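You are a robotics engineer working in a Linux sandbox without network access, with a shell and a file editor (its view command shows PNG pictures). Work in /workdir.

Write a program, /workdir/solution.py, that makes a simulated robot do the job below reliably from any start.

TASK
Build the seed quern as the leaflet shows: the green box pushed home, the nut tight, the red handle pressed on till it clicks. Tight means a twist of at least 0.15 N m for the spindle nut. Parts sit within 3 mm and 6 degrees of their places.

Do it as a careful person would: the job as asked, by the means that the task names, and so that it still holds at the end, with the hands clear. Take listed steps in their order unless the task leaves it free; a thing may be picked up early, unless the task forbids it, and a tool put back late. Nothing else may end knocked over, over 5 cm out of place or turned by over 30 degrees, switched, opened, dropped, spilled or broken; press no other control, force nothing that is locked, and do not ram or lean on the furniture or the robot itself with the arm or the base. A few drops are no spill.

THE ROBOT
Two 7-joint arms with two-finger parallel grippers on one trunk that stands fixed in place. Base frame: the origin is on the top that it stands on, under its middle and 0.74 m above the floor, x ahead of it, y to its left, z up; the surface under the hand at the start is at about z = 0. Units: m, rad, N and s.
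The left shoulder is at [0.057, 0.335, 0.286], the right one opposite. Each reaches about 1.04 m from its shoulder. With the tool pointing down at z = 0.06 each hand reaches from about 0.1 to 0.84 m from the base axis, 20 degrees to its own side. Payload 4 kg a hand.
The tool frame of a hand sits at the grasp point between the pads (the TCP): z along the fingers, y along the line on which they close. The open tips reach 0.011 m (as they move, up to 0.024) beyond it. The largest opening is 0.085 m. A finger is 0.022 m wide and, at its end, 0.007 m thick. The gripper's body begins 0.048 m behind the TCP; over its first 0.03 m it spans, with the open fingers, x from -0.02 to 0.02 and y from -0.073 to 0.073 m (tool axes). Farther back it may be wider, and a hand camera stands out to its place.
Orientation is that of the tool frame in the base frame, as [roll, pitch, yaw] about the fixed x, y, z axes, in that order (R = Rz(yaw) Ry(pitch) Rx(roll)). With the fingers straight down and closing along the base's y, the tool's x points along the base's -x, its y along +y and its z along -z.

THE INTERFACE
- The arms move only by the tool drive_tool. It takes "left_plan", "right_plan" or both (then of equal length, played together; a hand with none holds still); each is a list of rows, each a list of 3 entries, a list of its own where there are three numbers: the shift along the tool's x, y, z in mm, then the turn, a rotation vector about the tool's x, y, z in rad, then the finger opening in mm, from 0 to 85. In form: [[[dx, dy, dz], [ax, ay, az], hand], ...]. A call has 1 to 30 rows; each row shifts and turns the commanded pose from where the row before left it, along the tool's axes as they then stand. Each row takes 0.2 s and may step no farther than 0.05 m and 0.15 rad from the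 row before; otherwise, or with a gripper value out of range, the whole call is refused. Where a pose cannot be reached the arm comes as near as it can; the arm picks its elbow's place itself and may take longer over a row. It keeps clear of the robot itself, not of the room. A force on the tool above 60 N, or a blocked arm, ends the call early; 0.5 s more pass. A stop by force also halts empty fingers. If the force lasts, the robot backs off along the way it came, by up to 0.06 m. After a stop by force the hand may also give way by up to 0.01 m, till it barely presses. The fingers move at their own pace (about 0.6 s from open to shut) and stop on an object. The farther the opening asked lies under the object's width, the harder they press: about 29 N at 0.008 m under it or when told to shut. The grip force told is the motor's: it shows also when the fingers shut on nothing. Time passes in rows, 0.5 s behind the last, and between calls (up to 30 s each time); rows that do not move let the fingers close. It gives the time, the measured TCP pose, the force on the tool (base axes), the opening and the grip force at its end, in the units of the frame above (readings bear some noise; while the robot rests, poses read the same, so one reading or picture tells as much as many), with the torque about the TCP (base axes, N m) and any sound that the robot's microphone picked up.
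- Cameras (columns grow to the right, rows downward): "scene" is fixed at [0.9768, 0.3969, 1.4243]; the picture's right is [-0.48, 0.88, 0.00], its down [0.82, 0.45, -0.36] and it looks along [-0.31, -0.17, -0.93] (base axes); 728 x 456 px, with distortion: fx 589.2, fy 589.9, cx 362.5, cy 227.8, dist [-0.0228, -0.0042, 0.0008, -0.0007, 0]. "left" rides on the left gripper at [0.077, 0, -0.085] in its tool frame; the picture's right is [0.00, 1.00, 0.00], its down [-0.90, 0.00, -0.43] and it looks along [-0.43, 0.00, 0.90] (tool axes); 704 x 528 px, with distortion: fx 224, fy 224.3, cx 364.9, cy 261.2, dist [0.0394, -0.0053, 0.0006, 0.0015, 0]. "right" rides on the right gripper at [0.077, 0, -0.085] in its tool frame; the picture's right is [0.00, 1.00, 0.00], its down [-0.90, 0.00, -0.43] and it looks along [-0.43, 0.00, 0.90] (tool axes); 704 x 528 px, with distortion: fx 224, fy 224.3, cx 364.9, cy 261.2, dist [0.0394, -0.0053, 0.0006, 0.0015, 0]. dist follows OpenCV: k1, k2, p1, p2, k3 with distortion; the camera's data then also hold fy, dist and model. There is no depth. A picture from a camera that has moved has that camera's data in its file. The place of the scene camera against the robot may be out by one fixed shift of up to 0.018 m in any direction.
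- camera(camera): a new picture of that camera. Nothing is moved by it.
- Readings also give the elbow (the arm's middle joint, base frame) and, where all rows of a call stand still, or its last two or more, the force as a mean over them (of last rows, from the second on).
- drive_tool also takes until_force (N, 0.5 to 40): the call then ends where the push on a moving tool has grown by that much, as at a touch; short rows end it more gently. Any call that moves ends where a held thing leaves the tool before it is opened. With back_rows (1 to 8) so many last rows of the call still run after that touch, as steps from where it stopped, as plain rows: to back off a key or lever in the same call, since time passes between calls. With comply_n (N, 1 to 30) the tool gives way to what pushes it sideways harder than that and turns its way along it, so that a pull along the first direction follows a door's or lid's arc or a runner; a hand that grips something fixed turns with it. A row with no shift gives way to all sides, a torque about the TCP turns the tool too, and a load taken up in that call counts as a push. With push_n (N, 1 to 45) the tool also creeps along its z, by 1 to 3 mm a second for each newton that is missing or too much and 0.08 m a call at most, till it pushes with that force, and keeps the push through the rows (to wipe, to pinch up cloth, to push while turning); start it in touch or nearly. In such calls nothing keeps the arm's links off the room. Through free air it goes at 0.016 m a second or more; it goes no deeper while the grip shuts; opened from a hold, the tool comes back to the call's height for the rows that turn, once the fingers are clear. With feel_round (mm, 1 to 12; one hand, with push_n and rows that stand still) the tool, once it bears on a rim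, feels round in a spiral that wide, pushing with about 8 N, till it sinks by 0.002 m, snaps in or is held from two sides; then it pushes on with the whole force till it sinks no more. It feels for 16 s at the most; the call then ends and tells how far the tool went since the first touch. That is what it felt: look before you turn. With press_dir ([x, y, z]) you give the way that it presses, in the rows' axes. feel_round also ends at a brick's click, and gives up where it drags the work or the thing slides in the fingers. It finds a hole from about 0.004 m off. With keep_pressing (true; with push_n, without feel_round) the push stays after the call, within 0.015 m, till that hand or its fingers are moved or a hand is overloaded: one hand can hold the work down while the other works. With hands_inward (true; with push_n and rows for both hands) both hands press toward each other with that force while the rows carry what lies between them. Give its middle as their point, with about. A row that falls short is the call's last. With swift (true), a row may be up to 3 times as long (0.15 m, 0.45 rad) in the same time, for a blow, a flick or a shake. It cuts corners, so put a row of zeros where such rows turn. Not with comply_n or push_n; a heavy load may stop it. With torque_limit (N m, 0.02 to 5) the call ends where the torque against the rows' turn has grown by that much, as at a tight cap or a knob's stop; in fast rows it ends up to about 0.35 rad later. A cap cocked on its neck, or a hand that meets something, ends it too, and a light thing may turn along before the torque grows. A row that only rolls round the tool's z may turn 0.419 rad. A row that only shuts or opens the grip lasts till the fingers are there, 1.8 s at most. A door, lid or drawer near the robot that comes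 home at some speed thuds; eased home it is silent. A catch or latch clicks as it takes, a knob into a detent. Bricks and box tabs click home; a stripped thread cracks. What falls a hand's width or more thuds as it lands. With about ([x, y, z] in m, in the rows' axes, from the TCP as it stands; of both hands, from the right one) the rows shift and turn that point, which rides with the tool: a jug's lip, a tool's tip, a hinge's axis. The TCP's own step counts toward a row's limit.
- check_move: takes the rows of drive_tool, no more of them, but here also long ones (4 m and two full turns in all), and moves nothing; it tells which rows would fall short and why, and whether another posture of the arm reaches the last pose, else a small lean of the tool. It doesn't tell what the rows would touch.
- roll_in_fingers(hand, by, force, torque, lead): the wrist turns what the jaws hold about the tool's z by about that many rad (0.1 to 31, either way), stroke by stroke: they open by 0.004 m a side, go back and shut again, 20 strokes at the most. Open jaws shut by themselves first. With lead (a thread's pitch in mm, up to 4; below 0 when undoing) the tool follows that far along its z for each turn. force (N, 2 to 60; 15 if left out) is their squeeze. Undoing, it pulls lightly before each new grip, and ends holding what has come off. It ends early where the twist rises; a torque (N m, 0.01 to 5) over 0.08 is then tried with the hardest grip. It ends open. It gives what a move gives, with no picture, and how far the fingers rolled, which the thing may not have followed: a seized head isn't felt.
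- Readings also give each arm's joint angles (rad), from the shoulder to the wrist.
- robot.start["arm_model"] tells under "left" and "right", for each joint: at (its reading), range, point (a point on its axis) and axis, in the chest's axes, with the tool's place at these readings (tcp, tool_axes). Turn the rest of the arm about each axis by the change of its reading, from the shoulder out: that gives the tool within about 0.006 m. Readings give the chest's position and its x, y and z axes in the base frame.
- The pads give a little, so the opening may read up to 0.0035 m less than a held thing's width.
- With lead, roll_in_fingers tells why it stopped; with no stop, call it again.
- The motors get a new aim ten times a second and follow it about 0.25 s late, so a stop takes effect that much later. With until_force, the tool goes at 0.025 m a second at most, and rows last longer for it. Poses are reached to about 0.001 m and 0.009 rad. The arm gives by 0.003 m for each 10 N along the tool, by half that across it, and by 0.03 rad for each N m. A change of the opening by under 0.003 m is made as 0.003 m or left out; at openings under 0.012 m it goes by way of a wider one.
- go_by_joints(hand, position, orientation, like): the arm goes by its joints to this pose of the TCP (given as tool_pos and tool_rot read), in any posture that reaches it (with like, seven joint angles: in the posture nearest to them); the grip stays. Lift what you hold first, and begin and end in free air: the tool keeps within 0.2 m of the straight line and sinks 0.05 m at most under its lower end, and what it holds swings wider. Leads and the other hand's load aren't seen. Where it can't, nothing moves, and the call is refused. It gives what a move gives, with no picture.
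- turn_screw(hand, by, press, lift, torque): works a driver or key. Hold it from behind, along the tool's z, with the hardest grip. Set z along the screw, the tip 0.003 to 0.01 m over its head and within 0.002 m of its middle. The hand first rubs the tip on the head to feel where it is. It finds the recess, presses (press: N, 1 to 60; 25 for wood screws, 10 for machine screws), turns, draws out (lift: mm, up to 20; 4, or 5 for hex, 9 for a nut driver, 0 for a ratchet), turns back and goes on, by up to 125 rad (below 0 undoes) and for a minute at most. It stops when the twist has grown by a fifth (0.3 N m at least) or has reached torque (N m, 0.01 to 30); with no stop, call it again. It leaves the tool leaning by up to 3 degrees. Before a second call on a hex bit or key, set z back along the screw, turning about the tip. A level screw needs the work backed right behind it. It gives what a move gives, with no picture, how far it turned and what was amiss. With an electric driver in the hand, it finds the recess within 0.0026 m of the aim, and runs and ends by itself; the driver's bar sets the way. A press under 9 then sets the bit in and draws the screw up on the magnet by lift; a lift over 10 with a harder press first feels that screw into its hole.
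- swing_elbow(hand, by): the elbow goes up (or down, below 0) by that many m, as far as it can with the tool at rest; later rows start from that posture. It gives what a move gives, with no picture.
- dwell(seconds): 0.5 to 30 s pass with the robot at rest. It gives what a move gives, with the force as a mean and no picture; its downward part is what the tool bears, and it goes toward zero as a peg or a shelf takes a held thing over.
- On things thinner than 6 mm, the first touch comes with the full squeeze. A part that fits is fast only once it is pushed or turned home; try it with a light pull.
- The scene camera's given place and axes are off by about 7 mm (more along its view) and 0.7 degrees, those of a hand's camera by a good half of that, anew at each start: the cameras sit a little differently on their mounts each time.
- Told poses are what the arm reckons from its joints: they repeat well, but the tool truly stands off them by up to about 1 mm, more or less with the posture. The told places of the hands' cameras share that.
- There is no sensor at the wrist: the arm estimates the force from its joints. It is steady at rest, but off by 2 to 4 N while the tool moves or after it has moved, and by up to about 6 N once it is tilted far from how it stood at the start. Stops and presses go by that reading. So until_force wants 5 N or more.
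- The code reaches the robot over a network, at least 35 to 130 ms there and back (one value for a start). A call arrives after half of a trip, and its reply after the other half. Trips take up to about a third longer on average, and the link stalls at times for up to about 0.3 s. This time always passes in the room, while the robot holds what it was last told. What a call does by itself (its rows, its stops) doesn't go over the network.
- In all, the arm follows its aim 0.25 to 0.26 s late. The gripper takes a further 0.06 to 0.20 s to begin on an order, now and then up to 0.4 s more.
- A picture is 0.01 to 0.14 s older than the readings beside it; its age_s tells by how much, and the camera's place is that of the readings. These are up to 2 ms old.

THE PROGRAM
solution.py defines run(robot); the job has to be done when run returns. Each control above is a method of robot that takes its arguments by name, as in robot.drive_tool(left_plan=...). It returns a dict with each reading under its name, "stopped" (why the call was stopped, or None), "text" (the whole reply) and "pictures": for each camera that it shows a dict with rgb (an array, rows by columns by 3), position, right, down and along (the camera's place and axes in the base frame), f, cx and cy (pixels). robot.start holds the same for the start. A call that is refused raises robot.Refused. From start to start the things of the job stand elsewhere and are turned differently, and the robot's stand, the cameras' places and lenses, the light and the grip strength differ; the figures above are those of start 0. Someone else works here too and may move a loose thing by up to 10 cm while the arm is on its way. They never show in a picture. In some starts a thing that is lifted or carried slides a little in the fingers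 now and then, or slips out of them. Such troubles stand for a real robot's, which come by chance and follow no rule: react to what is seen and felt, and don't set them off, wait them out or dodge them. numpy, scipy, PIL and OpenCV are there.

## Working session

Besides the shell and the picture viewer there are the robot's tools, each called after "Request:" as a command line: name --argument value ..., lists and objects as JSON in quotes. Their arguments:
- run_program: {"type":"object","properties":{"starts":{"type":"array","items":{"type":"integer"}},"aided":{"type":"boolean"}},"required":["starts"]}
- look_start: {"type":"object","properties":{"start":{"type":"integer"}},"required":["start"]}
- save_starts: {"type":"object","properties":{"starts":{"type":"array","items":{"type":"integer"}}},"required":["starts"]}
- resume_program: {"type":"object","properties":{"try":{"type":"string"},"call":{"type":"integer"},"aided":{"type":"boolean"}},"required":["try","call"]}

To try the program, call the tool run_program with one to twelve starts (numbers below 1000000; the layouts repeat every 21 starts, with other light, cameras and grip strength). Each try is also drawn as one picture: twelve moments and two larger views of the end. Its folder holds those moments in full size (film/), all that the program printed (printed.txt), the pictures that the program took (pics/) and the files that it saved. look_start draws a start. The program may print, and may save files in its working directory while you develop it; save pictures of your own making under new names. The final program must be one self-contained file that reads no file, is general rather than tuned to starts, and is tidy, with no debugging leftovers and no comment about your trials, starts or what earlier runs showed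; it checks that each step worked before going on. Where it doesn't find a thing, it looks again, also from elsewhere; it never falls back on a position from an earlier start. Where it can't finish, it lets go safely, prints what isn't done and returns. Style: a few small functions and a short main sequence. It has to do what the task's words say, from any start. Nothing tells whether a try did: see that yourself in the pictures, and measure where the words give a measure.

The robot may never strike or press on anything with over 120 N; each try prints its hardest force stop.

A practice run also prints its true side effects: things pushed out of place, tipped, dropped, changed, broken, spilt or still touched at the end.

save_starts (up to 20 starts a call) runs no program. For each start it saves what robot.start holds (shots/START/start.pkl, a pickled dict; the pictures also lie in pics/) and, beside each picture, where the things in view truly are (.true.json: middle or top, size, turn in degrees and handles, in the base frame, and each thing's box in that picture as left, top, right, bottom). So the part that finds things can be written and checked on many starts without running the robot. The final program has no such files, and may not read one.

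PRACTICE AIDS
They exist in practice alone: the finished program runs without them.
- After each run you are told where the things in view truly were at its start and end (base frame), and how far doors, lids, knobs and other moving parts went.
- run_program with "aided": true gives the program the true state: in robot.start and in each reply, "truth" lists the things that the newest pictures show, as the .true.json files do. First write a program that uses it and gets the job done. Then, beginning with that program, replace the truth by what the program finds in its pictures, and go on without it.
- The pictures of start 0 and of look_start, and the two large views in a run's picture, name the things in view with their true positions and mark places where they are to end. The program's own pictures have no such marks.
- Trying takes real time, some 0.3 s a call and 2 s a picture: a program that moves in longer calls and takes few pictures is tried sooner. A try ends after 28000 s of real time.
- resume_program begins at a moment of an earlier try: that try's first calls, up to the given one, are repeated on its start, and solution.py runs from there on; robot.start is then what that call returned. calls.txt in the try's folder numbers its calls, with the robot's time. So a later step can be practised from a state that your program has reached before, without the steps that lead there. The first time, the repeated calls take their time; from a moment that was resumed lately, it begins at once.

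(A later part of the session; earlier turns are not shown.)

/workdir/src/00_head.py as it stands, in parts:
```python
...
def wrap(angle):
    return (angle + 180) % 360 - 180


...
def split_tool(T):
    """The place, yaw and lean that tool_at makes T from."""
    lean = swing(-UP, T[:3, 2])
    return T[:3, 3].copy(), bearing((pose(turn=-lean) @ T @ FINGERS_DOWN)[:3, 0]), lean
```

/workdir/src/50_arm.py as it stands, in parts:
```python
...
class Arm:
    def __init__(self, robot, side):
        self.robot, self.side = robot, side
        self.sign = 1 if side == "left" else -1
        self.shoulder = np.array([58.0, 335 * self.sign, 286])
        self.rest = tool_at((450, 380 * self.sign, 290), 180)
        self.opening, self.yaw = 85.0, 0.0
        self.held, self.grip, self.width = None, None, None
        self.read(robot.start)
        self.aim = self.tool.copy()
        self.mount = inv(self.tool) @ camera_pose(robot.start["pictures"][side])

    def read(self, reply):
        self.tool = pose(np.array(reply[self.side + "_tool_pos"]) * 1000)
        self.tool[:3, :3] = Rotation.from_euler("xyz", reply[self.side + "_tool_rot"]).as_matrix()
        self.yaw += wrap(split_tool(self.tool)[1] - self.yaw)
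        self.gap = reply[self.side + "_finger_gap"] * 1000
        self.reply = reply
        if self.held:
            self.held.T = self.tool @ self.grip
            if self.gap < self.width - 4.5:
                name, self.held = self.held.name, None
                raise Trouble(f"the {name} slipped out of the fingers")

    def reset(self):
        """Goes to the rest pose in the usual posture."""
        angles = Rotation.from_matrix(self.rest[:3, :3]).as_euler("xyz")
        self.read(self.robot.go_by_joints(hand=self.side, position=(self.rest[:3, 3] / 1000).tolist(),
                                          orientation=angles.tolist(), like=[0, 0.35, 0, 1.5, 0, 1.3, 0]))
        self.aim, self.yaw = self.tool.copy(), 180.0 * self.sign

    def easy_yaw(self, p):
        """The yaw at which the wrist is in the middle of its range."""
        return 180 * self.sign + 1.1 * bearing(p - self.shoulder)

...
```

```bash
cd /workdir && cat src/70_grasp.py src/80_job.py src/90_dev.py
```

```text
# ---------------------------------------------------------------- taking and setting down

def grasps(arm, part):
    """Tool poses at which the fingers would shut on the part, as (cost, pose, width)."""
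    R = part.T[:3, :3]
    level = unit(np.cross(R[:, 2], UP)) if abs(R[2, 2]) < 0.999 else R[:, 0]
    for rank, (point, width, depth, axis) in enumerate(GRIPS["lying " * lying(part) + part.name]):
        across = [pose(turn=a * R[:, 2])[:3, :3] @ level for a in range(0, 360, 12)]
        for closing in across if axis is None else (R[:, axis], -R[:, axis]):
            for lean in (0, -8, 8, -16, 16, -24, 24) if abs(closing[2]) < 0.3 else ():
                ahead = pose(turn=lean * closing)[:3, :3] @ unit(closing * closing[2] - UP)
                T = pose(carry(part.T, point))
                T[:3, :3] = np.c_[np.cross(closing, ahead), closing, ahead]
                for short in (0, 2.5, 5):
                    if depth - short >= 1.5:
                        yield 2 * rank + short + arm.strain(T), T @ shift(z=depth - short - fingertip(width)), width


def room_to_grasp(bench, part, T, width, things):
    """The opening with which the hand best gets to T, and the gap that it then keeps from other things."""
    shut = [Body(gripper(min(width + 5, 85)), T)]
    if clearance(shut, bench.ground + [part], 3) < 1.6:
        return 0, -1
    best = 0, -1
    for opening in (min(width + extra, 85) for extra in (24, 14, 8)):
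        way = [Body(gripper(opening), T @ shift(z=-back)) for back in (0, 12, 25, 45, 70)]
        best = max(best, (opening, clearance(way + shut, things, 8)), key=lambda option: option[1])
        if best[1] > 5:
            break
    return best


def best_grasp(bench, arm, part, onward, things=None):
    """The cheapest grasp as (cost, pose, width, opening), or None; onward prices what follows from a grip."""
    things, best = things or bench.things(part), None
    for cost, T, width in sorted(grasps(arm, part), key=lambda grasp: grasp[0]):
        if best and cost > best[0] - 1:
            break
        if not (arm.reaches(T) and arm.reaches(shift(z=60) @ T)):
            continue
        opening, gap = room_to_grasp(bench, part, T, width, things)
        cost += 12 / gap - 1.5 + onward(inv(T) @ part.T, width) if gap > 1.2 else np.inf
        if cost < (best[0] if best else np.inf):
            best = cost, T, width, opening
    return best


def best_placing(bench, arm, part, grip, width, places):
    """The cheapest of the places for a part held with this grip, as (cost, place)."""
    things = bench.things(part) + bench.ground
    for cost, place in sorted(((arm.strain(place @ inv(grip)), place) for place in places), key=lambda option: option[0]):
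        T = place @ inv(grip)
        if arm.reaches(T) and arm.reaches(shift(z=90) @ T):
            hands = [Body(gripper(min(width + extra, 85)), shift(z=up) @ T) for extra, up in ((0, 0), (12, 0), (12, 25))]
            if clearance(hands, things, 3) > 2:
                return cost, place
    return np.inf, None


def approach(bench, arm, part):
    """Makes sure where a loose part is, and that its neighbours are where they were; gives the views."""
    for _ in range(3):
        views = examine(bench, arm, part)
        if views:
            return views
        locate(bench, [part])
    raise Trouble(f"the {part.name} does not stay where it was seen")


def take(bench, arm, part, grasp, views):
    """Checks the part from just above it, grasps it and lifts it."""
    _, T, width, arm.opening = grasp
    grip, others = inv(T) @ part.T, bench.things(part)
    back = next(back for back in range(20, 200, 5) if fingertip(arm.opening) - back + 10 < carry(grip, part.shape.wire)[:, 2].min())
    view = bench.look_from(arm, T @ shift(z=-back))
    seen = refine(settle(part, views + [view], others, (3, 2, 1.5)), [view], others, (1, 1, 0, 0, 0, 0.5), (2, 1.5))
    log("take", arm.side, round(support([seen], [view], others), 2), (seen.middle - part.middle).round(1), "opening", arm.opening, "cost", round(grasp[0], 1), Body(None, T, "tool"))  # DEV
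    show([view], [seen], others)  # DEV
    if support([seen], [view], others) < 0.2:
        raise Trouble(f"the {part.name} has been moved")
    part.T = seen.T
    T = pose(seen.middle - carry(T @ grip, part.shape.middle)) @ T
    if not arm.feel(T, 8, 5):
        arm.move(T @ shift(z=-back))
        raise Trouble(f"the fingers met something on their way to the {part.name}")
    log("at grasp", (inv(T) @ arm.tool)[:3, 3].round(1))  # DEV
    arm.hold(part, width)
    arm.move(shift(z=30) @ arm.tool, 10)
    sight_held(arm)


def leave(arm, room=12, back=45):
    """Opens the fingers and draws them off the part."""
    arm.release(room)
    arm.move(arm.aim @ shift(z=-back), 15)


def meeting_pose(arm):
    return pose((480, 0, 230), (-45 * arm.sign, 0, 0)) @ spin(270 * arm.sign) @ FINGERS_DOWN


def price_of_passing(part, grip, width):
    """A lying part can be passed on if its top end, which points away from the camera, stands well out."""
    ends = carry(grip, [(0, 0, 0), (0, 0, 2 * part.shape.middle[2])])
    top = ends[:, 0].argmin() if part.name == "pillar" else 1
    return 0 if width < 30 and ends[top, 0] < {"pillar": -42, "handle": -35}[part.name] else np.inf


def pass_on(bench, giver):
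    """Hands a lying pillar or handle to the other hand, which takes it by its top end; gives that arm."""
    taker, part = bench.other(giver), giver.held
    if giver.grip[0, 2] > 0:
        giver.grip = giver.grip @ shift(z=2 * part.shape.middle[2]) @ pose(turn=(180, 0, 0))
    bench.travel(giver, meeting_pose(giver) @ pose(-carry(giver.grip, part.shape.middle)))
    sight_held(giver)
    (point, width, depth, _), axis = GRIPS[part.name][0], meeting_pose(taker)[:3, 2]

    def grasp():
        T = pose(carry(part.T, point), swing(axis, -part.T[:3, 2]))
        T[:3, :3] = T[:3, :3] @ meeting_pose(taker)[:3, :3]
        return T @ shift(z=depth - fingertip(width))

    taker.opening = width + 24
    bench.travel(taker, grasp() @ shift(z=-90), alone=False)
    views = []
    for back in (60, 25):
        taker.move(grasp() @ shift(z=-back), 15)
        views.append(taker.look())
        hand = giver.bodies(giver.tool)[:1]
        seen = refine(part, views, hand, (3, 3, 3, 1, 1, 1), (8, 6, 4, 3, 2, 1.5, 1.5))
        log("offered", round(support([seen], views, hand), 2), (seen.middle - part.middle).round(1), turn_of(seen.T @ inv(part.T)).round(1))  # DEV
        show(views[-1:], [seen], hand)  # DEV
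        part.T = seen.T
    if not taker.feel(grasp(), 8, 5):
        taker.move(grasp() @ shift(z=-90))
        raise Trouble(f"the hands could not pass the {part.name}")
    taker.hold(part, width)
    leave(giver, 20, 110)
    taker.read(giver.reply)
    bench.travel(giver, giver.rest, alone=False)
    return taker


def fetch(bench, part, places):
    """Picks the part up so that it can be brought to one of its places; gives the arm that holds it."""
    arm = bench.arm_for(part.middle)
    views = approach(bench, arm, part)
    if lying(part):
        grasp = best_grasp(bench, arm, part, functools.partial(price_of_passing, part))
    else:
        grasp = best_grasp(bench, arm, part, lambda grip, width: best_placing(bench, arm, part, grip, width, places())[0])
    if not grasp:
        raise Trouble(f"the {part.name} cannot be grasped")
    must_pass = lying(part)
    take(bench, arm, part, grasp, views)
    return pass_on(bench, arm) if must_pass else arm


def hover(bench, arm, places, rise):
    """Brings the held part to that height over its place and sights both anew; gives the place."""
    part = arm.held
    cost, place = best_placing(bench, arm, part, arm.grip, arm.width, places())
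    if place is None:
        raise Trouble(f"the hand cannot bring the {part.name} to its place")
    views, first = [], places()
    number = int(np.argmin([norm(T - place) for T in first]))
    for aside, up in ((55, 30), (0, 8)):
        T = shift(z=rise + up) @ places()[number] @ inv(arm.grip)
        T = pose(-aside * unit(T[:3, 0] * (1, 1, 0))) @ T
        if aside:
            while clearance(arm.bodies(T), bench.things(part)) < 12:
                T = shift(z=10) @ T
            bench.travel(arm, arm.ease(T))
        else:
            arm.follow(arm.path(arm.aim, shift(z=max(arm.aim[2, 3] - T[2, 3], 0)) @ T, 20))
            arm.move(T, 15)
        views.append(sight_held(arm))
        sight_quern(bench, arm, views)
    return places()[number]


def lower(arm, place, rise, force=8):
    """Lowers the held part onto its place; gives how far above it the part has come to rest."""
    arm.move(shift(z=rise + 3) @ place @ inv(arm.grip), 5)
    log("above", (arm.held.T[:3, 3] - place[:3, 3]).round(1), "tilt", round(angle_between(arm.held.T[:3, 2], place[:3, 2]), 2))  # DEV
    arm.feel(shift(z=-1) @ place @ inv(arm.grip), force)
    log("lowered", (arm.held.T[:3, 3] - place[:3, 3]).round(1), arm.reply[arm.side + "_ft_force"], arm.reply["stopped"])  # DEV
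    return arm.held.T[2, 3] - place[2, 3]


def confirm(bench, arm, part, place):
    """Looks whether the part that was let go sits at its place, and if so counts it as built."""
    view = arm.look()
    others = bench.things(part)
    seen = refine(part.at(place), [view], others, (2, 2, 1, 0, 0, 2), (5, 3, 2, 1.5, 1.5))
    merit, off = support([seen], [view], others), seen.T[:3, 3] - place[:3, 3]
    log("confirm", part.name, round(merit, 2), off.round(1), turn_of(inv(place) @ seen.T).round(1))  # DEV
    show([view], [seen], others)  # DEV
    part.T = seen.T
    if merit < 0.25 or norm(off) > 2.8:
        raise Trouble(f"the {part.name} does not sit at its place")
    bench.loose.remove(part)
    bench.built.append(part)


def install(bench, part, places, rise):
    """Sets a part onto or into one of its places, which it leaves when lifted by rise."""
    arm = fetch(bench, part, places)
    for _ in range(3):
        place = hover(bench, arm, places, rise)
        if lower(arm, place, rise) < 3:
            leave(arm)
            return confirm(bench, arm, part, place)
        arm.move(shift(z=rise + 8) @ place @ inv(arm.grip), 8)
    raise Trouble(f"the {part.name} does not go onto its place")


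# ---------------------------------------------------------------- the steps of the leaflet

def all_round(T):
    return [T @ spin(angle) for angle in range(0, 360, 10)]


def upright_at(T, *offset):
    return T @ shift(*offset)


def fit_pillar(bench):
    base = bench.built[0]
    free = [corner for corner in CORNERS
            if all(norm(part.T[:3, 3] - carry(base.T, (*corner, 11))) > 10 for part in bench.built)]
    pillar = min((part for part in bench.loose if part.name == "pillar"), key=lambda part: (lying(part), part.middle[1]))
    arm = bench.arm_for(pillar.middle)
    arm = bench.other(arm) if lying(pillar) else arm
    corner = min(free, key=lambda corner: norm(carry(base.T, (*corner, 0)) - arm.shoulder))
    install(bench, pillar, lambda: all_round(base.T @ shift(*corner, 11)), 11)


def fit_deck(bench):
    base = bench.built[0]
    install(bench, bench.named("deck"), lambda: [base.T @ shift(z=72) @ spin(angle) for angle in (0, 180)], 11)


def slide_box(bench):
    base, box = bench.built[0], bench.named("box")

    def on_runway(nose, up, pitch=0):
        """The box with its front lower edge at that y of the base, and that far above its top."""
        return base.T @ pose((0, nose, 22 + up), (-pitch, 0, 0)) @ shift(y=-75)

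    def entry():
        return [on_runway(-96, 3, 10)]

    arm = fetch(bench, box, lambda: [on_runway(25, 0)])
    hover(bench, arm, entry, 62)
    arm.move(entry()[0] @ inv(arm.grip), 15)
    sight_quern(bench, arm, [sight_held(arm)])
    for goal in (on_runway(-80, 2.5, 10), on_runway(-20, 1.5, 4), on_runway(25, 1), on_runway(25, -0.5)):
        done = arm.feel(goal @ inv(arm.grip), 8, 4)
        log("slid", done, (inv(goal) @ box.T)[:3, 3].round(1), arm.reply[arm.side + "_ft_force"], arm.reply["stopped"])  # DEV
    leave(arm, 14, 60)
    arm.fingers(0)

    def pushing(nose):
        knob = carry(on_runway(nose, 0), (0, -91, 17))
        T = pose(knob, 12 * base.T[:3, 0]) @ spin(bearing(base.T[:, 1])) @ FINGERS_DOWN
        return T @ shift(-11, 0, -fingertip(0)) if T[:3, 0] @ base.T[:3, 1] > 0 else T @ shift(11, 0, -fingertip(0))

    arm.move(shift(z=arm.aim[2, 3] - pushing(15)[2, 3]) @ pushing(15), 20)
    arm.feel(pushing(15), 8, 5)
    done = arm.feel(pushing(77), 15, 4)
    log("pushed", done, (inv(base.T) @ arm.tool)[:3, 3] - (inv(base.T) @ pushing(76))[:3, 3], arm.reply[arm.side + "_ft_force"], arm.reply["text"])  # DEV
    arm.move(pushing(50), 15)
    arm.opening = 85
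    arm.move(shift(z=30) @ pushing(20), 15)
    sight_quern(bench, arm, [arm.look()])
    confirm(bench, arm, box, on_runway(76, 0))


def fit_bed_stone(bench):
    deck = bench.named("deck")
    install(bench, bench.named("bed stone"), lambda: all_round(deck.T @ shift(z=12)), 64)


def fit_runner(bench):
    base, bed = bench.built[0], bench.named("bed stone")
    install(bench, bench.named("runner"), lambda: [pose(carry(bed.T, (0, 0, 18)), turn_of(base.T))], 46)


def screw_nut(bench):
    deck, nut = bench.named("deck"), bench.named("nut")

    def places():
        return all_round(deck.T @ shift(z=73))

    arm = fetch(bench, nut, places)
    place = hover(bench, arm, places, 4)
    lower(arm, shift(z=-3) @ place, 7, 6)
    checkpoint("nut")  # DEV
    for _ in range(4):
        arm.held = None
        arm.read(arm.robot.roll_in_fingers(hand=arm.side, by=20, lead=1.5, torque=0.25, force=20))
        arm.aim, arm.opening = arm.tool.copy(), arm.gap
        log("rolled", (inv(deck.T) @ arm.tool @ arm.grip)[:3, 3].round(1), arm.reply["text"])  # DEV
        if arm.reply["stopped"] or "twist" in arm.reply["text"]:
            break
    leave(arm)
    confirm(bench, arm, nut, deck.T @ shift(z=65))


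def fit_hopper(bench):
    runner = bench.named("runner")
    install(bench, bench.named("hopper"), lambda: all_round(runner.T @ shift(z=20)), 28)


def press_handle(bench):
    runner, handle = bench.named("runner"), bench.named("handle")

    def places():
        return all_round(runner.T @ PIN)

    arm = fetch(bench, handle, places)
    place = hover(bench, arm, places, 46)
    arm.move(shift(z=20) @ place @ inv(arm.grip), 8)
    checkpoint("handle")  # DEV
    for force in (8, 15, 25, 35):
        arm.feel(shift(z=-4) @ place @ inv(arm.grip), force, 2)
        log("pressed", force, (handle.T[:3, 3] - place[:3, 3]).round(1), arm.reply["text"])  # DEV
        if "click" in arm.reply["text"]:
            break
    leave(arm)
    confirm(bench, arm, handle, place)


STEPS = [fit_pillar] * 4 + [fit_deck, slide_box, fit_bed_stone, fit_runner, screw_nut, fit_hopper, press_handle]


def run(robot):
    robot = dev_start(robot)  # DEV
    bench = Bench(robot)
    DEV["bench"] = bench  # DEV
    try:
        for arm in bench.arms:
            arm.reset()
        survey(bench, (0, 0, 0))
        for step in STEPS:
            log("STEP", step.__name__)  # DEV
            step(bench)
        for arm in bench.arms:
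            bench.travel(arm, arm.rest, alone=False)
    except Trouble as trouble:
        print("Not done:", trouble)
    finally:  # DEV
        dev_end()  # DEV
import pickle, time, os, traceback
DEV = dict(t=0, calls=0, ims=[], views=[], lines=[], live=False)
def _fmt(b):
    if isinstance(b, Body):
        if b.name == "tool":
            p, yaw, lean = split_tool(b.T); return f"<tool {p.round().tolist()} yaw {yaw:.0f} lean {norm(lean):.0f}>"
        return f"<{b.name} {b.T[:3, 3].round(1).tolist()} yaw {bearing(b.T[:, 0]):.1f} tilt {angle_between(b.T[:3, 2], UP):.1f}>"
    if isinstance(b, np.ndarray): return str([float(x) for x in b.round(2).ravel()]).replace(", ", ",")
    return str(b).replace("np.float64", "").replace("np.float32", "")
def log(*a):
    line = f"{DEV['t']:.0f}/{DEV['calls']} " + " ".join(map(_fmt, a)).replace("\n", " ")
    DEV["lines"].append(line)
    if DEV["live"]:
        with open("log.txt", "a") as f: f.write(line + "\n")
    else: print(line)
def note_view(view):
    view.call = DEV["calls"]; b = DEV.get("bench"); a = view.arm
    DEV["views"].append(dict(call=view.call, side=a.side, tool=view.tool, gap=a.gap, mount=a.mount.copy(), held=(a.held.name, a.grip.copy()) if a.held else None,
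                             things=[(t.name, t.T.copy()) for t in b.things()] if b else []))
def show(views, bodies, others):
    if DEV["live"]:
        for v in views:
            im = sketch(v, bodies, others, 320); cv2.putText(im, f"{v.call} {bodies[-1].name}", (2, 12), 0, .45, (0, 255, 255)); cv2.imwrite(f"show/{len(DEV['ims']):03d}_{v.call}.jpg", im); DEV["ims"].append(0)
def checkpoint(name): log("CHECKPOINT", name)
class Spy:
    def __init__(s, r): s.r = r; s.start = r.start; s.Refused = r.Refused
    def __getattr__(s, k):
        f = getattr(s.r, k)
        def g(**kw):
            DEV["calls"] += 1; out = f(**kw); DEV["t"] = out.get("t", DEV["t"])
            with open("replies.txt", "a") as fh: fh.write(f"{DEV['calls']} {k} { {a: (len(b) if 'plan' in a else b) for a, b in kw.items()} } {out['text']!r}\n")
            if "truth" in out: DEV.setdefault("truth", []).append((DEV["calls"], out["truth"]))
            odd = {a: b for a, b in out.items() if k != "camera" and a not in s.start and a != "truth"}
            if odd: log("ODD", odd)
            return out
        return g
def dev_start(robot):
    DEV["live"] = True; os.makedirs("show", exist_ok=True); DEV["t0"] = time.time(); return Spy(robot)
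def dev_end():
    log("END real", round(time.time() - DEV["t0"]), "cpu", round(time.process_time()), traceback.format_exc()[-600:] if "NoneType: None" not in traceback.format_exc() else "")
    pickle.dump(dict(views=DEV["views"], truth=DEV.get("truth")), open("views.pkl", "wb")); print(DEV["lines"][-2][:150])
```

```bash
cd /workdir && python3 build.py && python3 -c "import solution" && cat build.py && ls runs
```

```text
1324 lines
import glob,sys,re
final='final' in sys.argv
t=''
for f in sorted(glob.glob('/workdir/src/*.py')):
    if final and 'dev' in f: continue
    t+=open(f).read()
if final:
    t=''.join(l for l in t.splitlines(True) if not l.rstrip().endswith('# DEV'))
    t=re.sub(r'\n{4,}','\n\n\n',t).rstrip()+'\n'
compile(t,'solution.py','exec');open('/workdir/solution.py','w').write(t);print(len(t.splitlines()),'lines')
003_start0
004_start20
005_start0
006_start1
007_start21
007_start22
007_start23
008_start24
008_start25
008_start26
008_start27
008_start28
008_start29
008_start30
008_start31
008_start32
009_start33
009_start34
009_start35
009_start36
009_start37
009_start38
009_start39
009_start40
009_start41
```

Request:
run_program --starts '[1]' --aided true

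```text
start 1: the program ran to its end; ended at 71 s after 23 calls; force stops 0; side effects: none; picture: runs/010_start1/film.png
truly, at the start (base frame, m): quern base middle [0.497, -0.009, 0.026], turned 91.0 degrees; pillar middle [0.624, -0.044, 0.045], turned -145.0 degrees; pillar middle [0.681, -0.383, 0.045], turned -10.0 degrees; pillar middle [0.627, -0.087, 0.045], turned 80.0 degrees; pillar middle [0.601, -0.326, 0.045], turned -142.0 degrees; meal scoop box middle [0.457, 0.15, 0.026], turned 91.0 degrees; quern deck middle [0.45, -0.295, 0.047], turned 90.0 degrees; bed stone middle [0.393, 0.299, 0.036], turned 3.0 degrees; runner stone middle [0.57, 0.369, 0.027], turned -41.0 degrees; hopper middle [0.636, 0.196, 0.031], turned -140.0 degrees; spindle nut middle [0.678, -0.058, 0.016], turned -134.0 degrees; turning handle middle [0.623, 0.122, 0.018], turned -80.0 degrees; seed quern leaflet middle [0.203, 0.042, 0.133], turned 93.0 degrees; seed quern parts board middle [0.517, -0.008, 0.011], turned 91.0 degrees
truly, at the end (base frame, m): quern base middle [0.497, -0.009, 0.026], turned 91.0 degrees; pillar middle [0.624, -0.044, 0.045], turned -145.0 degrees; pillar middle [0.681, -0.383, 0.045], turned -10.0 degrees; pillar middle [0.627, -0.087, 0.045], turned 80.0 degrees; pillar middle [0.601, -0.326, 0.045], turned -142.0 degrees; meal scoop box middle [0.457, 0.15, 0.026], turned 91.0 degrees; quern deck middle [0.45, -0.295, 0.047], turned 90.0 degrees; bed stone middle [0.393, 0.299, 0.036], turned 3.0 degrees; runner stone middle [0.57, 0.369, 0.027], turned -41.0 degrees; hopper middle [0.636, 0.196, 0.031], turned -140.0 degrees; spindle nut middle [0.678, -0.058, 0.016], turned -134.0 degrees; turning handle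 middle [0.623, 0.122, 0.018], turned -80.0 degrees; seed quern parts board middle [0.517, -0.008, 0.011], turned 91.0 degrees; seed quern leaflet middle [0.212, 0.039, 0.133], turned 95.0 degrees; sponge middle [0.365, 0.655, 0.156]; coffee bean beaker middle [0.51, 0.75, 0.18], turned -90.0 degrees
Not done: the right arm did not get where it was sent
71/23 short right None [16.1,-4.6,-12.9] [-0.1,0.3,-96.4] [1.269, 1.484, 2.049, 1.517, -1.504, 2.053, -3.06]
```

```bash
cd /workdir && cat runs/010_start1/log.txt; cut -c1-600 runs/010_start1/replies.txt | grep -v " camera " | tail -14; cat runs/010_start1/printed.txt
```

```text
18/3 ODD {'left_mean force': [-1.28, -1.99, 0.5], 'right_mean force': [-1.13, 3.54, -2.15], "left joints allow a turn about the tool's z of": [6.109, -1.92]}
22/5 ODD {'left_mean force': [0.09, -1.5, -1.17], 'right_mean force': [-1.17, 3.49, -2.14], "left joints allow a turn about the tool's z of": [4.014, -3.491]}
25/7 ODD {'left_mean force': [-0.59, -2.36, 0.34], 'right_mean force': [-1.11, 3.43, -2.23], "left joints allow a turn about the tool's z of": [2.443, -4.712]}
29/9 ODD {'left_mean force': [-2.32, -1.61, -0.06], 'right_mean force': [-1.15, 3.45, -2.2], "left joints allow a turn about the tool's z of": [1.047, -6.283]}
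34/11 ODD {'left_mean force': [-1.23, -1.38, -1.89], 'right_mean force': [-1.18, 3.48, -2.23], "left joints allow a turn about the tool's z of": [4.014, -3.316]}
38/12 ODD {'left_mean force': [-1.15, -1.43, -2.11], 'right_mean force': [-1.32, 0.58, -0.52], "right joints allow a turn about the tool's z of": [1.92, -6.109]}
41/14 ODD {'left_mean force': [-1.15, -1.4, -2.11], 'right_mean force': [-2.98, 3.47, -2.95], "right joints allow a turn about the tool's z of": [3.491, -4.014]}
45/16 ODD {'left_mean force': [-1.15, -1.37, -2.1], 'right_mean force': [-0.54, 2.77, -1.04], "right joints allow a turn about the tool's z of": [4.712, -2.443]}
48/18 ODD {'left_mean force': [-1.15, -1.38, -2.1], 'right_mean force': [-1.79, 2.09, -2.05], "right joints allow a turn about the tool's z of": [6.283, -1.047]}
48/19 way round base [414.0,131.0]
65/20 ODD {"right joints allow a turn about the tool's z of": [2.269, -5.411]}
66/21 ODD {"right joints allow a turn about the tool's z of": [2.269, -5.411]}
71/23 ODD {'right hand out of reach, approached as far as the arm can': 'row 19 (row 19: joint 6, 7 at its end (1 is at the shoulder); short by 0.001 m and 0.14 rad)', "right joints allow a turn about the tool's z of": [0.0, -6.109], 'the right upper arm leant on something, up to 8 N': ''}
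71/23 short right None [16.1,-4.6,-12.9] [-0.1,0.3,-96.4] [1.269, 1.484, 2.049, 1.517, -1.504, 2.053, -3.06]
71/23 END real 63 cpu 11 
1 go_by_joints {'hand': 'left', 'position': [0.45, 0.38, 0.29], 'orientation': [3.141592653589793, 2.220446049250313e-16, -2.220446049250313e-16], 'like': [0, 0.35, 0, 1.5, 0, 1.3, 0]} 't: 7.5\nleft_tool_pos: [0.4499, 0.3795, 0.2899]\nleft_tool_rot: [3.138, 0.003, 0.0]\nleft_ft_force: [-1.4, -1.3, -0.4]\nleft_moment: [0.28, -0.09, -0.03]\nleft_finger_gap: 0.0851\nleft_grasp_force: 0.1\nleft_joint angles: [-0.099, 0.227, 0.042, 1.655, -0.012, 1.264, 0.143]\nleft_elbow: [0.1539, 0.345, 0.6959]\nright_tool_pos: [0.478, -0.2585, 0.3032]\nright_tool_rot: [-3.142, 0.0, 3.141]\nright_ft_force: [0.1, 
2 go_by_joints {'hand': 'right', 'position': [0.45, -0.38, 0.29], 'orientation': [3.141592653589793, 2.220446049250313e-16, -2.220446049250313e-16], 'like': [0, 0.35, 0, 1.5, 0, 1.3, 0]} 't: 15.0\nleft_tool_pos: [0.45, 0.3796, 0.29]\nleft_tool_rot: [3.138, 0.004, 0.0]\nleft_ft_force: [-1.4, -1.3, -0.4]\nleft_moment: [0.28, -0.09, -0.03]\nleft_finger_gap: 0.0851\nleft_grasp_force: 0.1\nleft_joint angles: [-0.099, 0.227, 0.042, 1.655, -0.012, 1.264, 0.145]\nleft_elbow: [0.1539, 0.345, 0.6959]\nright_tool_pos: [0.4498, -0.3805, 0.2901]\nright_tool_rot: [3.14, -0.003, 0.002]\nright_ft_force: [-1.1
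3 drive_tool {'left_plan': 14} "t: 18.4\nleft_tool_pos: [0.4695, 0.0997, 0.2887]\nleft_tool_rot: [-3.142, -0.007, 1.572]\nleft_ft_force: [-1.3, -1.1, 0.7]\nleft_mean force: [-1.28, -1.99, 0.5]\nleft_moment: [0.32, -0.23, 0.06]\nleft_finger_gap: 0.0851\nleft_grasp_force: 0.1\nleft_joint angles: [0.569, 0.403, 0.082, 1.408, -0.026, 1.335, -2.058]\nleft_elbow: [0.202, 0.2458, 0.6732]\nright_tool_pos: [0.4497, -0.3805, 0.2901]\nright_tool_rot: [3.14, -0.003, 0.002]\nright_ft_force: [-1.1, 3.5, -2.1]\nright_mean force: [-1.13, 3.54, -2.15]\nright_moment: [-0.4, -0.07, -0.07]\nright_finger_gap: 0.08
5 drive_tool {'left_plan': 14} "t: 21.8\nleft_tool_pos: [0.5604, 0.2003, 0.2898]\nleft_tool_rot: [-3.138, -0.002, 0.0]\nleft_ft_force: [0.5, -1.6, -1.3]\nleft_mean force: [0.09, -1.5, -1.17]\nleft_moment: [0.27, 0.0, 0.16]\nleft_finger_gap: 0.0851\nleft_grasp_force: 0.1\nleft_joint angles: [0.14, 0.525, -0.199, 1.22, 0.105, 1.405, -0.33]\nleft_elbow: [0.2689, 0.306, 0.65]\nright_tool_pos: [0.4497, -0.3804, 0.2901]\nright_tool_rot: [3.14, -0.003, 0.002]\nright_ft_force: [-1.1, 3.4, -2.1]\nright_mean force: [-1.17, 3.49, -2.14]\nright_moment: [-0.39, -0.07, -0.06]\nright_finger_gap: 0.0851\nrigh
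7 drive_tool {'left_plan': 14} "t: 25.3\nleft_tool_pos: [0.5196, 0.3005, 0.2899]\nleft_tool_rot: [-3.136, -0.002, -1.569]\nleft_ft_force: [-0.4, -2.9, 0.7]\nleft_mean force: [-0.59, -2.36, 0.34]\nleft_moment: [0.45, -0.05, -0.01]\nleft_finger_gap: 0.0851\nleft_grasp_force: 0.0\nleft_joint angles: [-0.29, 0.429, -0.536, 1.431, 0.22, 1.335, 1.312]\nleft_elbow: [0.2242, 0.385, 0.67]\nright_tool_pos: [0.4497, -0.3804, 0.2901]\nright_tool_rot: [3.14, -0.003, 0.003]\nright_ft_force: [-1.1, 3.4, -2.2]\nright_mean force: [-1.11, 3.43, -2.23]\nright_moment: [-0.38, -0.05, -0.06]\nright_finger_gap: 0.08
9 drive_tool {'left_plan': 14} "t: 28.8\nleft_tool_pos: [0.4505, 0.3302, 0.2895]\nleft_tool_rot: [3.14, -0.003, 3.138]\nleft_ft_force: [-1.7, -1.8, 0.6]\nleft_mean force: [-2.32, -1.61, -0.06]\nleft_moment: [0.44, -0.24, -0.06]\nleft_finger_gap: 0.0851\nleft_grasp_force: 0.1\nleft_joint angles: [-0.707, 0.365, -0.97, 1.641, 0.311, 1.304, 2.827]\nleft_elbow: [0.165, 0.43, 0.6809]\nright_tool_pos: [0.4497, -0.3804, 0.2901]\nright_tool_rot: [3.14, -0.003, 0.003]\nright_ft_force: [-1.2, 3.5, -2.2]\nright_mean force: [-1.15, 3.45, -2.2]\nright_moment: [-0.38, -0.06, -0.04]\nright_finger_gap: 0.0851
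11 drive_tool {'left_plan': 25} "t: 34.5\nleft_tool_pos: [0.4502, 0.38, 0.2896]\nleft_tool_rot: [-3.14, 0.002, 0.0]\nleft_ft_force: [-1.2, -1.4, -2.1]\nleft_mean force: [-1.23, -1.38, -1.89]\nleft_moment: [0.36, -0.21, -0.09]\nleft_finger_gap: 0.0851\nleft_grasp_force: 0.1\nleft_joint angles: [-0.356, 0.244, -0.288, 1.648, 0.073, 1.262, 0.054]\nleft_elbow: [0.151, 0.3699, 0.6949]\nright_tool_pos: [0.4497, -0.3804, 0.2901]\nright_tool_rot: [3.14, -0.003, 0.003]\nright_ft_force: [-1.1, 3.5, -2.2]\nright_mean force: [-1.18, 3.48, -2.23]\nright_moment: [-0.4, -0.08, -0.05]\nright_finger_gap: 0.085
12 drive_tool {'right_plan': 14} "t: 37.8\nleft_tool_pos: [0.4501, 0.3802, 0.2895]\nleft_tool_rot: [-3.14, 0.002, 0.0]\nleft_ft_force: [-1.2, -1.4, -2.1]\nleft_mean force: [-1.15, -1.43, -2.11]\nleft_moment: [0.36, -0.21, -0.08]\nleft_finger_gap: 0.0851\nleft_grasp_force: 0.0\nleft_joint angles: [-0.358, 0.244, -0.288, 1.648, 0.073, 1.262, 0.054]\nleft_elbow: [0.151, 0.3699, 0.6949]\nright_tool_pos: [0.4707, -0.0993, 0.2906]\nright_tool_rot: [3.14, -0.002, -1.573]\nright_ft_force: [-0.8, 0.3, -1.2]\nright_mean force: [-1.32, 0.58, -0.52]\nright_moment: [0.11, -0.06, 0.01]\nright_finger_gap: 0.
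14 drive_tool {'right_plan': 14} "t: 41.3\nleft_tool_pos: [0.4502, 0.38, 0.2895]\nleft_tool_rot: [-3.14, 0.002, 0.0]\nleft_ft_force: [-1.1, -1.4, -2.1]\nleft_mean force: [-1.15, -1.4, -2.11]\nleft_moment: [0.37, -0.21, -0.08]\nleft_finger_gap: 0.0851\nleft_grasp_force: 0.1\nleft_joint angles: [-0.356, 0.244, -0.288, 1.648, 0.073, 1.262, 0.054]\nleft_elbow: [0.1522, 0.37, 0.6951]\nright_tool_pos: [0.5607, -0.2005, 0.2896]\nright_tool_rot: [-3.14, 0.002, -0.003]\nright_ft_force: [-3.3, 3.9, -3.0]\nright_mean force: [-2.98, 3.47, -2.95]\nright_moment: [-0.45, -0.4, -0.01]\nright_finger_gap: 0.085
16 drive_tool {'right_plan': 14} "t: 44.8\nleft_tool_pos: [0.4502, 0.3801, 0.2895]\nleft_tool_rot: [-3.14, 0.002, 0.0]\nleft_ft_force: [-1.1, -1.4, -2.1]\nleft_mean force: [-1.15, -1.37, -2.1]\nleft_moment: [0.36, -0.2, -0.08]\nleft_finger_gap: 0.0851\nleft_grasp_force: 0.1\nleft_joint angles: [-0.356, 0.244, -0.288, 1.648, 0.073, 1.262, 0.054]\nleft_elbow: [0.1522, 0.37, 0.6951]\nright_tool_pos: [0.5204, -0.2999, 0.2903]\nright_tool_rot: [-3.138, 0.0, 1.571]\nright_ft_force: [-0.5, 2.2, -2.1]\nright_mean force: [-0.54, 2.77, -1.04]\nright_moment: [-0.22, 0.15, 0.03]\nright_finger_gap: 0.0851\
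18 drive_tool {'right_plan': 14} "t: 48.2\nleft_tool_pos: [0.4502, 0.38, 0.2895]\nleft_tool_rot: [-3.14, 0.002, 0.0]\nleft_ft_force: [-1.2, -1.4, -2.1]\nleft_mean force: [-1.15, -1.38, -2.1]\nleft_moment: [0.35, -0.21, -0.08]\nleft_finger_gap: 0.0851\nleft_grasp_force: 0.1\nleft_joint angles: [-0.356, 0.244, -0.288, 1.648, 0.073, 1.262, 0.054]\nleft_elbow: [0.1522, 0.37, 0.6951]\nright_tool_pos: [0.4496, -0.3302, 0.2898]\nright_tool_rot: [3.138, 0.003, 3.141]\nright_ft_force: [-2.1, 2.1, -2.3]\nright_mean force: [-1.79, 2.09, -2.05]\nright_moment: [-0.1, -0.08, 0.01]\nright_finger_gap: 0.0851\
20 drive_tool {'right_plan': 30} "t: 65.3\nleft_tool_pos: [0.4501, 0.3801, 0.2894]\nleft_tool_rot: [-3.14, 0.002, 0.0]\nleft_ft_force: [-1.3, -1.4, -2.1]\nleft_moment: [0.35, -0.22, -0.08]\nleft_finger_gap: 0.0851\nleft_grasp_force: 0.0\nleft_joint angles: [-0.356, 0.244, -0.288, 1.648, 0.073, 1.262, 0.054]\nleft_elbow: [0.151, 0.3701, 0.6951]\nright_tool_pos: [0.4715, 0.0165, 0.1656]\nright_tool_rot: [3.14, 0.0, -0.866]\nright_ft_force: [-2.3, 1.1, -1.5]\nright_moment: [0.01, -0.38, 0.03]\nright_finger_gap: 0.0851\nright_grasp_force: 0.1\nright_joint angles: [0.712, 0.66, 0.024, 1.382, -0.016
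21 drive_tool {'right_plan': 1} "t: 66.0\nleft_tool_pos: [0.4502, 0.38, 0.2895]\nleft_tool_rot: [-3.14, 0.002, 0.0]\nleft_ft_force: [-1.2, -1.4, -2.1]\nleft_moment: [0.35, -0.22, -0.08]\nleft_finger_gap: 0.0851\nleft_grasp_force: 0.0\nleft_joint angles: [-0.356, 0.244, -0.288, 1.648, 0.073, 1.262, 0.054]\nleft_elbow: [0.1521, 0.3701, 0.695]\nright_tool_pos: [0.4715, 0.0151, 0.1658]\nright_tool_rot: [-3.142, 0.0, -0.864]\nright_ft_force: [-2.3, 1.9, -1.5]\nright_moment: [-0.09, -0.36, 0.03]\nright_finger_gap: 0.0851\nright_grasp_force: 0.0\nright_joint angles: [0.709, 0.658, 0.024, 1.388, -0.01
23 drive_tool {'right_plan': 30} "t: 71.0\nleft_tool_pos: [0.4502, 0.38, 0.2895]\nleft_tool_rot: [-3.14, 0.002, 0.0]\nleft_ft_force: [-1.2, -1.4, -2.0]\nleft_moment: [0.34, -0.22, -0.07]\nleft_finger_gap: 0.0851\nleft_grasp_force: 0.0\nleft_joint angles: [-0.356, 0.244, -0.288, 1.648, 0.073, 1.262, 0.054]\nleft_elbow: [0.151, 0.37, 0.6949]\nright_tool_pos: [0.469, -0.0115, 0.1471]\nright_tool_rot: [3.138, -0.002, 2.939]\nright_ft_force: [-1.5, 2.4, 1.2]\nright_moment: [-0.08, -0.13, 0.15]\nright_finger_gap: 0.0851\nright_grasp_force: 0.1\nright_joint angles: [1.269, 1.484, 2.049, 1.517, -1.504
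Not done: the right arm did not get where it was sent
71/23 short right None [16.1,-4.6,-12.9] [-0.1,0.3,-96.4] [1.269, 1.484, 2.049, 1.517, -1.504, 2.053, -3.06]
```

View /workdir/runs/010_start1/film.png

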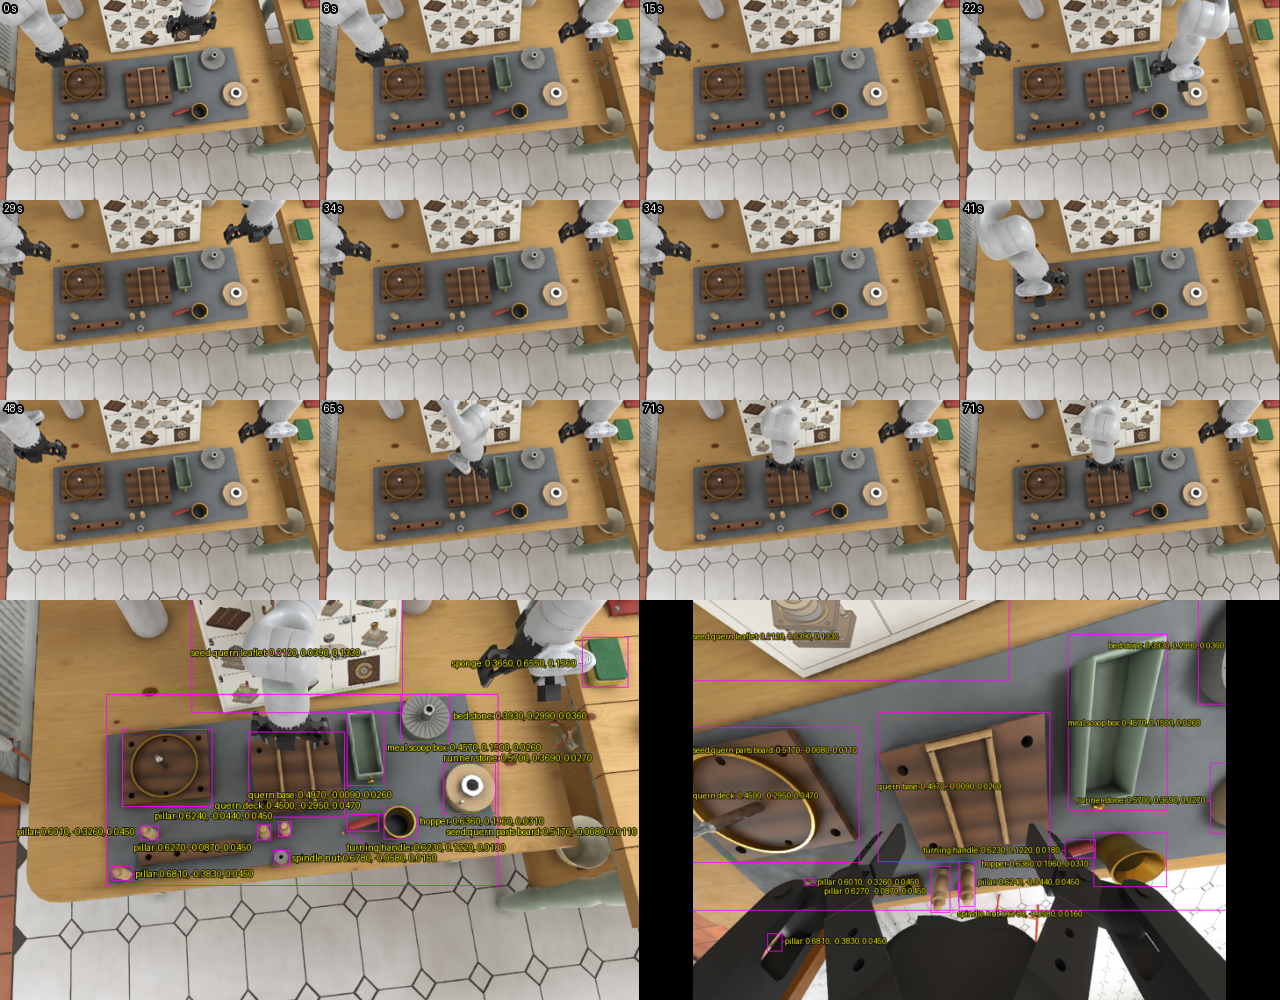

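```bash
cd /workdir && python3 - <<'E'
import re
def sub(f,a,b):
    t=open(f).read(); assert t.count(a)==1,(f,a,t.count(a)); open(f,'w').write(t.replace(a,b))
sub('src/50_arm.py','''        self.yaw += wrap(split_tool(self.tool)[1] - self.yaw)
''','''        about = self.easy_yaw(self.tool[:3, 3]) - np.degrees(reply[self.side + "_joint angles"][6])
        self.yaw = about + wrap(split_tool(self.tool)[1] - about)
''')
sub('src/50_arm.py','''        self.opening, self.yaw = 85.0, 0.0
''','''        self.opening = 85.0
''')
sub('src/50_arm.py','''        self.aim, self.yaw = self.tool.copy(), 180.0 * self.sign
''','''        self.aim = self.tool.copy()
''')
sub('src/90_dev.py','''if k != "camera" and a not in s.start and a != "truth"}''','''if k != "camera" and a not in s.start and a != "truth" and "mean force" not in a and "joints allow" not in a}''')
sub('src/90_dev.py','''{out['text']!r}''','''{brief(out['text'], kw)}''')
sub('src/90_dev.py','''class Spy:''','''def brief(text, kw):
    side = kw.get("hand") or ("left" if "left_plan" in kw else "right" if "right_plan" in kw else "")
    if not side: return ""
    other = "right_" if side == "left" else "left_"
    return " | ".join(l.replace(side + "_", "").replace(", ", ",") for l in text.splitlines() if not l.startswith((other, "chest")) and "joints allow" not in l)
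class Spy:''')
E
cat > ed.py <<'E'
def sub(f,a,b):
    f='/workdir/src/'+f if not f.startswith('/') else f
    t=open(f).read(); assert t.count(a)==1,(f,a,t.count(a)); open(f,'w').write(t.replace(a,b))
E
python3 build.py
```

```text
1330 lines
```

Request:
run_program --starts '[1]' --aided true

```text
start 1: the program ran to its end; ended at 42 s after 14 calls; force stops 0; side effects: none; picture: runs/011_start1/film.png
truly, at the start (base frame, m): quern base middle [0.497, -0.009, 0.026], turned 91.0 degrees; pillar middle [0.624, -0.044, 0.045], turned -145.0 degrees; pillar middle [0.681, -0.383, 0.045], turned -10.0 degrees; pillar middle [0.627, -0.087, 0.045], turned 80.0 degrees; pillar middle [0.601, -0.326, 0.045], turned -142.0 degrees; meal scoop box middle [0.457, 0.15, 0.026], turned 91.0 degrees; quern deck middle [0.45, -0.295, 0.047], turned 90.0 degrees; bed stone middle [0.393, 0.299, 0.036], turned 3.0 degrees; runner stone middle [0.57, 0.369, 0.027], turned -41.0 degrees; hopper middle [0.636, 0.196, 0.031], turned -140.0 degrees; spindle nut middle [0.678, -0.058, 0.016], turned -134.0 degrees; turning handle middle [0.623, 0.122, 0.018], turned -80.0 degrees; seed quern leaflet middle [0.203, 0.042, 0.133], turned 93.0 degrees; seed quern parts board middle [0.517, -0.008, 0.011], turned 91.0 degrees
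truly, at the end (base frame, m): quern base middle [0.497, -0.009, 0.026], turned 91.0 degrees; pillar middle [0.624, -0.044, 0.045], turned -145.0 degrees; pillar middle [0.681, -0.383, 0.045], turned -10.0 degrees; pillar middle [0.627, -0.087, 0.045], turned 80.0 degrees; pillar middle [0.601, -0.326, 0.045], turned -142.0 degrees; meal scoop box middle [0.457, 0.15, 0.026], turned 91.0 degrees; quern deck middle [0.45, -0.295, 0.047], turned 90.0 degrees; bed stone middle [0.393, 0.299, 0.036], turned 3.0 degrees; runner stone middle [0.57, 0.369, 0.027], turned -41.0 degrees; hopper middle [0.636, 0.196, 0.031], turned -140.0 degrees; spindle nut middle [0.678, -0.058, 0.016], turned -134.0 degrees; turning handle middle [0.623, 0.122, 0.018], turned -80.0 degrees; seed quern parts board middle [0.517, -0.008, 0.011], turned 91.0 degrees; sponge middle [0.365, 0.655, 0.156]; coffee bean beaker middle [0.51, 0.75, 0.18], turned -90.0 degrees; seed quern leaflet middle [0.203, 0.042, 0.133], turned 93.0 degrees
Not done: the right arm did not get where it was sent
42/14 short right None [-10.5,-60.6,0.3] [0.2,-0.0,-123.2] [1.051, 1.127, 2.004, 1.37, -1.171, 2.047, -3.063]
```

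```bash
cd /workdir && cat runs/011_start1/log.txt; cut -c1-400 runs/011_start1/replies.txt | grep -v " camera "
```

```text
42/14 ODD {'right hand out of reach, approached as far as the arm can': 'row 15 (row 15: joint 6, 7 at its end (1 is at the shoulder); short by 0.002 m and 0.07 rad)'}
42/14 short right None [-10.5,-60.6,0.3] [0.2,-0.0,-123.2] [1.051, 1.127, 2.004, 1.37, -1.171, 2.047, -3.063]
42/14 END real 33 cpu 1 
1 go_by_joints {'hand': 'left', 'position': [0.45, 0.38, 0.29], 'orientation': [3.141592653589793, 2.220446049250313e-16, -2.220446049250313e-16], 'like': [0, 0.35, 0, 1.5, 0, 1.3, 0]} t: 7.5 | tool_pos: [0.4499,0.3795,0.2899] | tool_rot: [3.138,0.003,0.0] | ft_force: [-1.4,-1.3,-0.4] | moment: [0.28,-0.09,-0.03] | finger_gap: 0.0851 | grasp_force: 0.1 | joint angles: [-0.099,0.227,0.042,1.655,-0.
2 go_by_joints {'hand': 'right', 'position': [0.45, -0.38, 0.29], 'orientation': [3.141592653589793, 2.220446049250313e-16, -2.220446049250313e-16], 'like': [0, 0.35, 0, 1.5, 0, 1.3, 0]} t: 15.0 | tool_pos: [0.4498,-0.3805,0.2901] | tool_rot: [3.14,-0.003,0.002] | ft_force: [-1.1,3.5,-2.1] | moment: [-0.4,-0.07,-0.06] | finger_gap: 0.0851 | grasp_force: 0.1 | joint angles: [-0.164,0.223,-0.042,1.6
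3 drive_tool {'left_plan': 14} t: 18.4 | tool_pos: [0.4695,0.0997,0.2887] | tool_rot: [-3.142,-0.007,1.572] | ft_force: [-1.3,-1.1,0.7] | mean force: [-1.28,-1.99,0.5] | moment: [0.32,-0.23,0.06] | finger_gap: 0.0851 | grasp_force: 0.1 | joint angles: [0.569,0.403,0.082,1.408,-0.026,1.335,-2.058] | elbow: [0.202,0.2458,0.6732]
5 drive_tool {'left_plan': 14} t: 21.8 | tool_pos: [0.5604,0.2002,0.2896] | tool_rot: [-3.138,0.0,0.004] | ft_force: [0.0,-2.1,0.1] | mean force: [-0.13,-1.82,-0.69] | moment: [0.37,-0.1,0.16] | finger_gap: 0.0851 | grasp_force: 0.1 | joint angles: [0.141,0.525,-0.197,1.22,0.105,1.407,-0.333] | elbow: [0.2689,0.306,0.65]
7 drive_tool {'left_plan': 14} t: 25.3 | tool_pos: [0.5196,0.3,0.2898] | tool_rot: [-3.136,-0.004,-1.571] | ft_force: [-1.9,-2.8,1.0] | mean force: [-1.1,-1.96,0.15] | moment: [0.5,-0.23,-0.05] | finger_gap: 0.0851 | grasp_force: 0.0 | joint angles: [-0.29,0.429,-0.536,1.431,0.22,1.335,1.314] | elbow: [0.2232,0.385,0.67]
9 drive_tool {'left_plan': 14} t: 28.8 | tool_pos: [0.4505,0.3303,0.2894] | tool_rot: [-3.14,0.004,3.14] | ft_force: [-2.9,-2.4,0.6] | mean force: [-2.86,-1.97,0.02] | moment: [0.54,-0.41,-0.06] | finger_gap: 0.0851 | grasp_force: 0.1 | joint angles: [-0.716,0.36,-0.974,1.648,0.307,1.295,2.831] | elbow: [0.163,0.43,0.6819]
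11 drive_tool {'left_plan': 25} t: 34.4 | tool_pos: [0.4502,0.38,0.2899] | tool_rot: [-3.141,0.0,0.003] | ft_force: [-1.3,-1.7,-2.2] | mean force: [-1.39,-1.49,-1.9] | moment: [0.38,-0.21,-0.09] | finger_gap: 0.0851 | grasp_force: 0.1 | joint angles: [-0.36,0.243,-0.29,1.648,0.072,1.262,0.052] | elbow: [0.151,0.3699,0.6949]
12 drive_tool {'right_plan': 14} t: 37.8 | tool_pos: [0.4707,-0.0995,0.2899] | tool_rot: [-3.142,0.004,-1.575] | ft_force: [-1.2,0.1,-0.7] | mean force: [-1.67,0.43,-0.44] | moment: [0.09,-0.1,-0.01] | finger_gap: 0.0851 | grasp_force: 0.0 | joint angles: [0.545,0.401,0.058,1.405,-0.026,1.333,-2.059] | elbow: [0.204,-0.2491,0.6729]
14 drive_tool {'right_plan': 30} t: 42.0 | tool_pos: [0.5086,-0.1422,0.2897] | tool_rot: [-3.14,-0.003,2.704] | ft_force: [-2.2,4.3,-0.8] | moment: [-0.47,-0.24,0.13] | finger_gap: 0.0851 | grasp_force: 0.0 | joint angles: [1.051,1.127,2.004,1.37,-1.171,2.047,-3.063] | elbow: [0.2631,-0.0049,0.4611] | right hand out of reach,approached as far as the arm can: row 15 (row 15: joint 6,7 at its end (1
```

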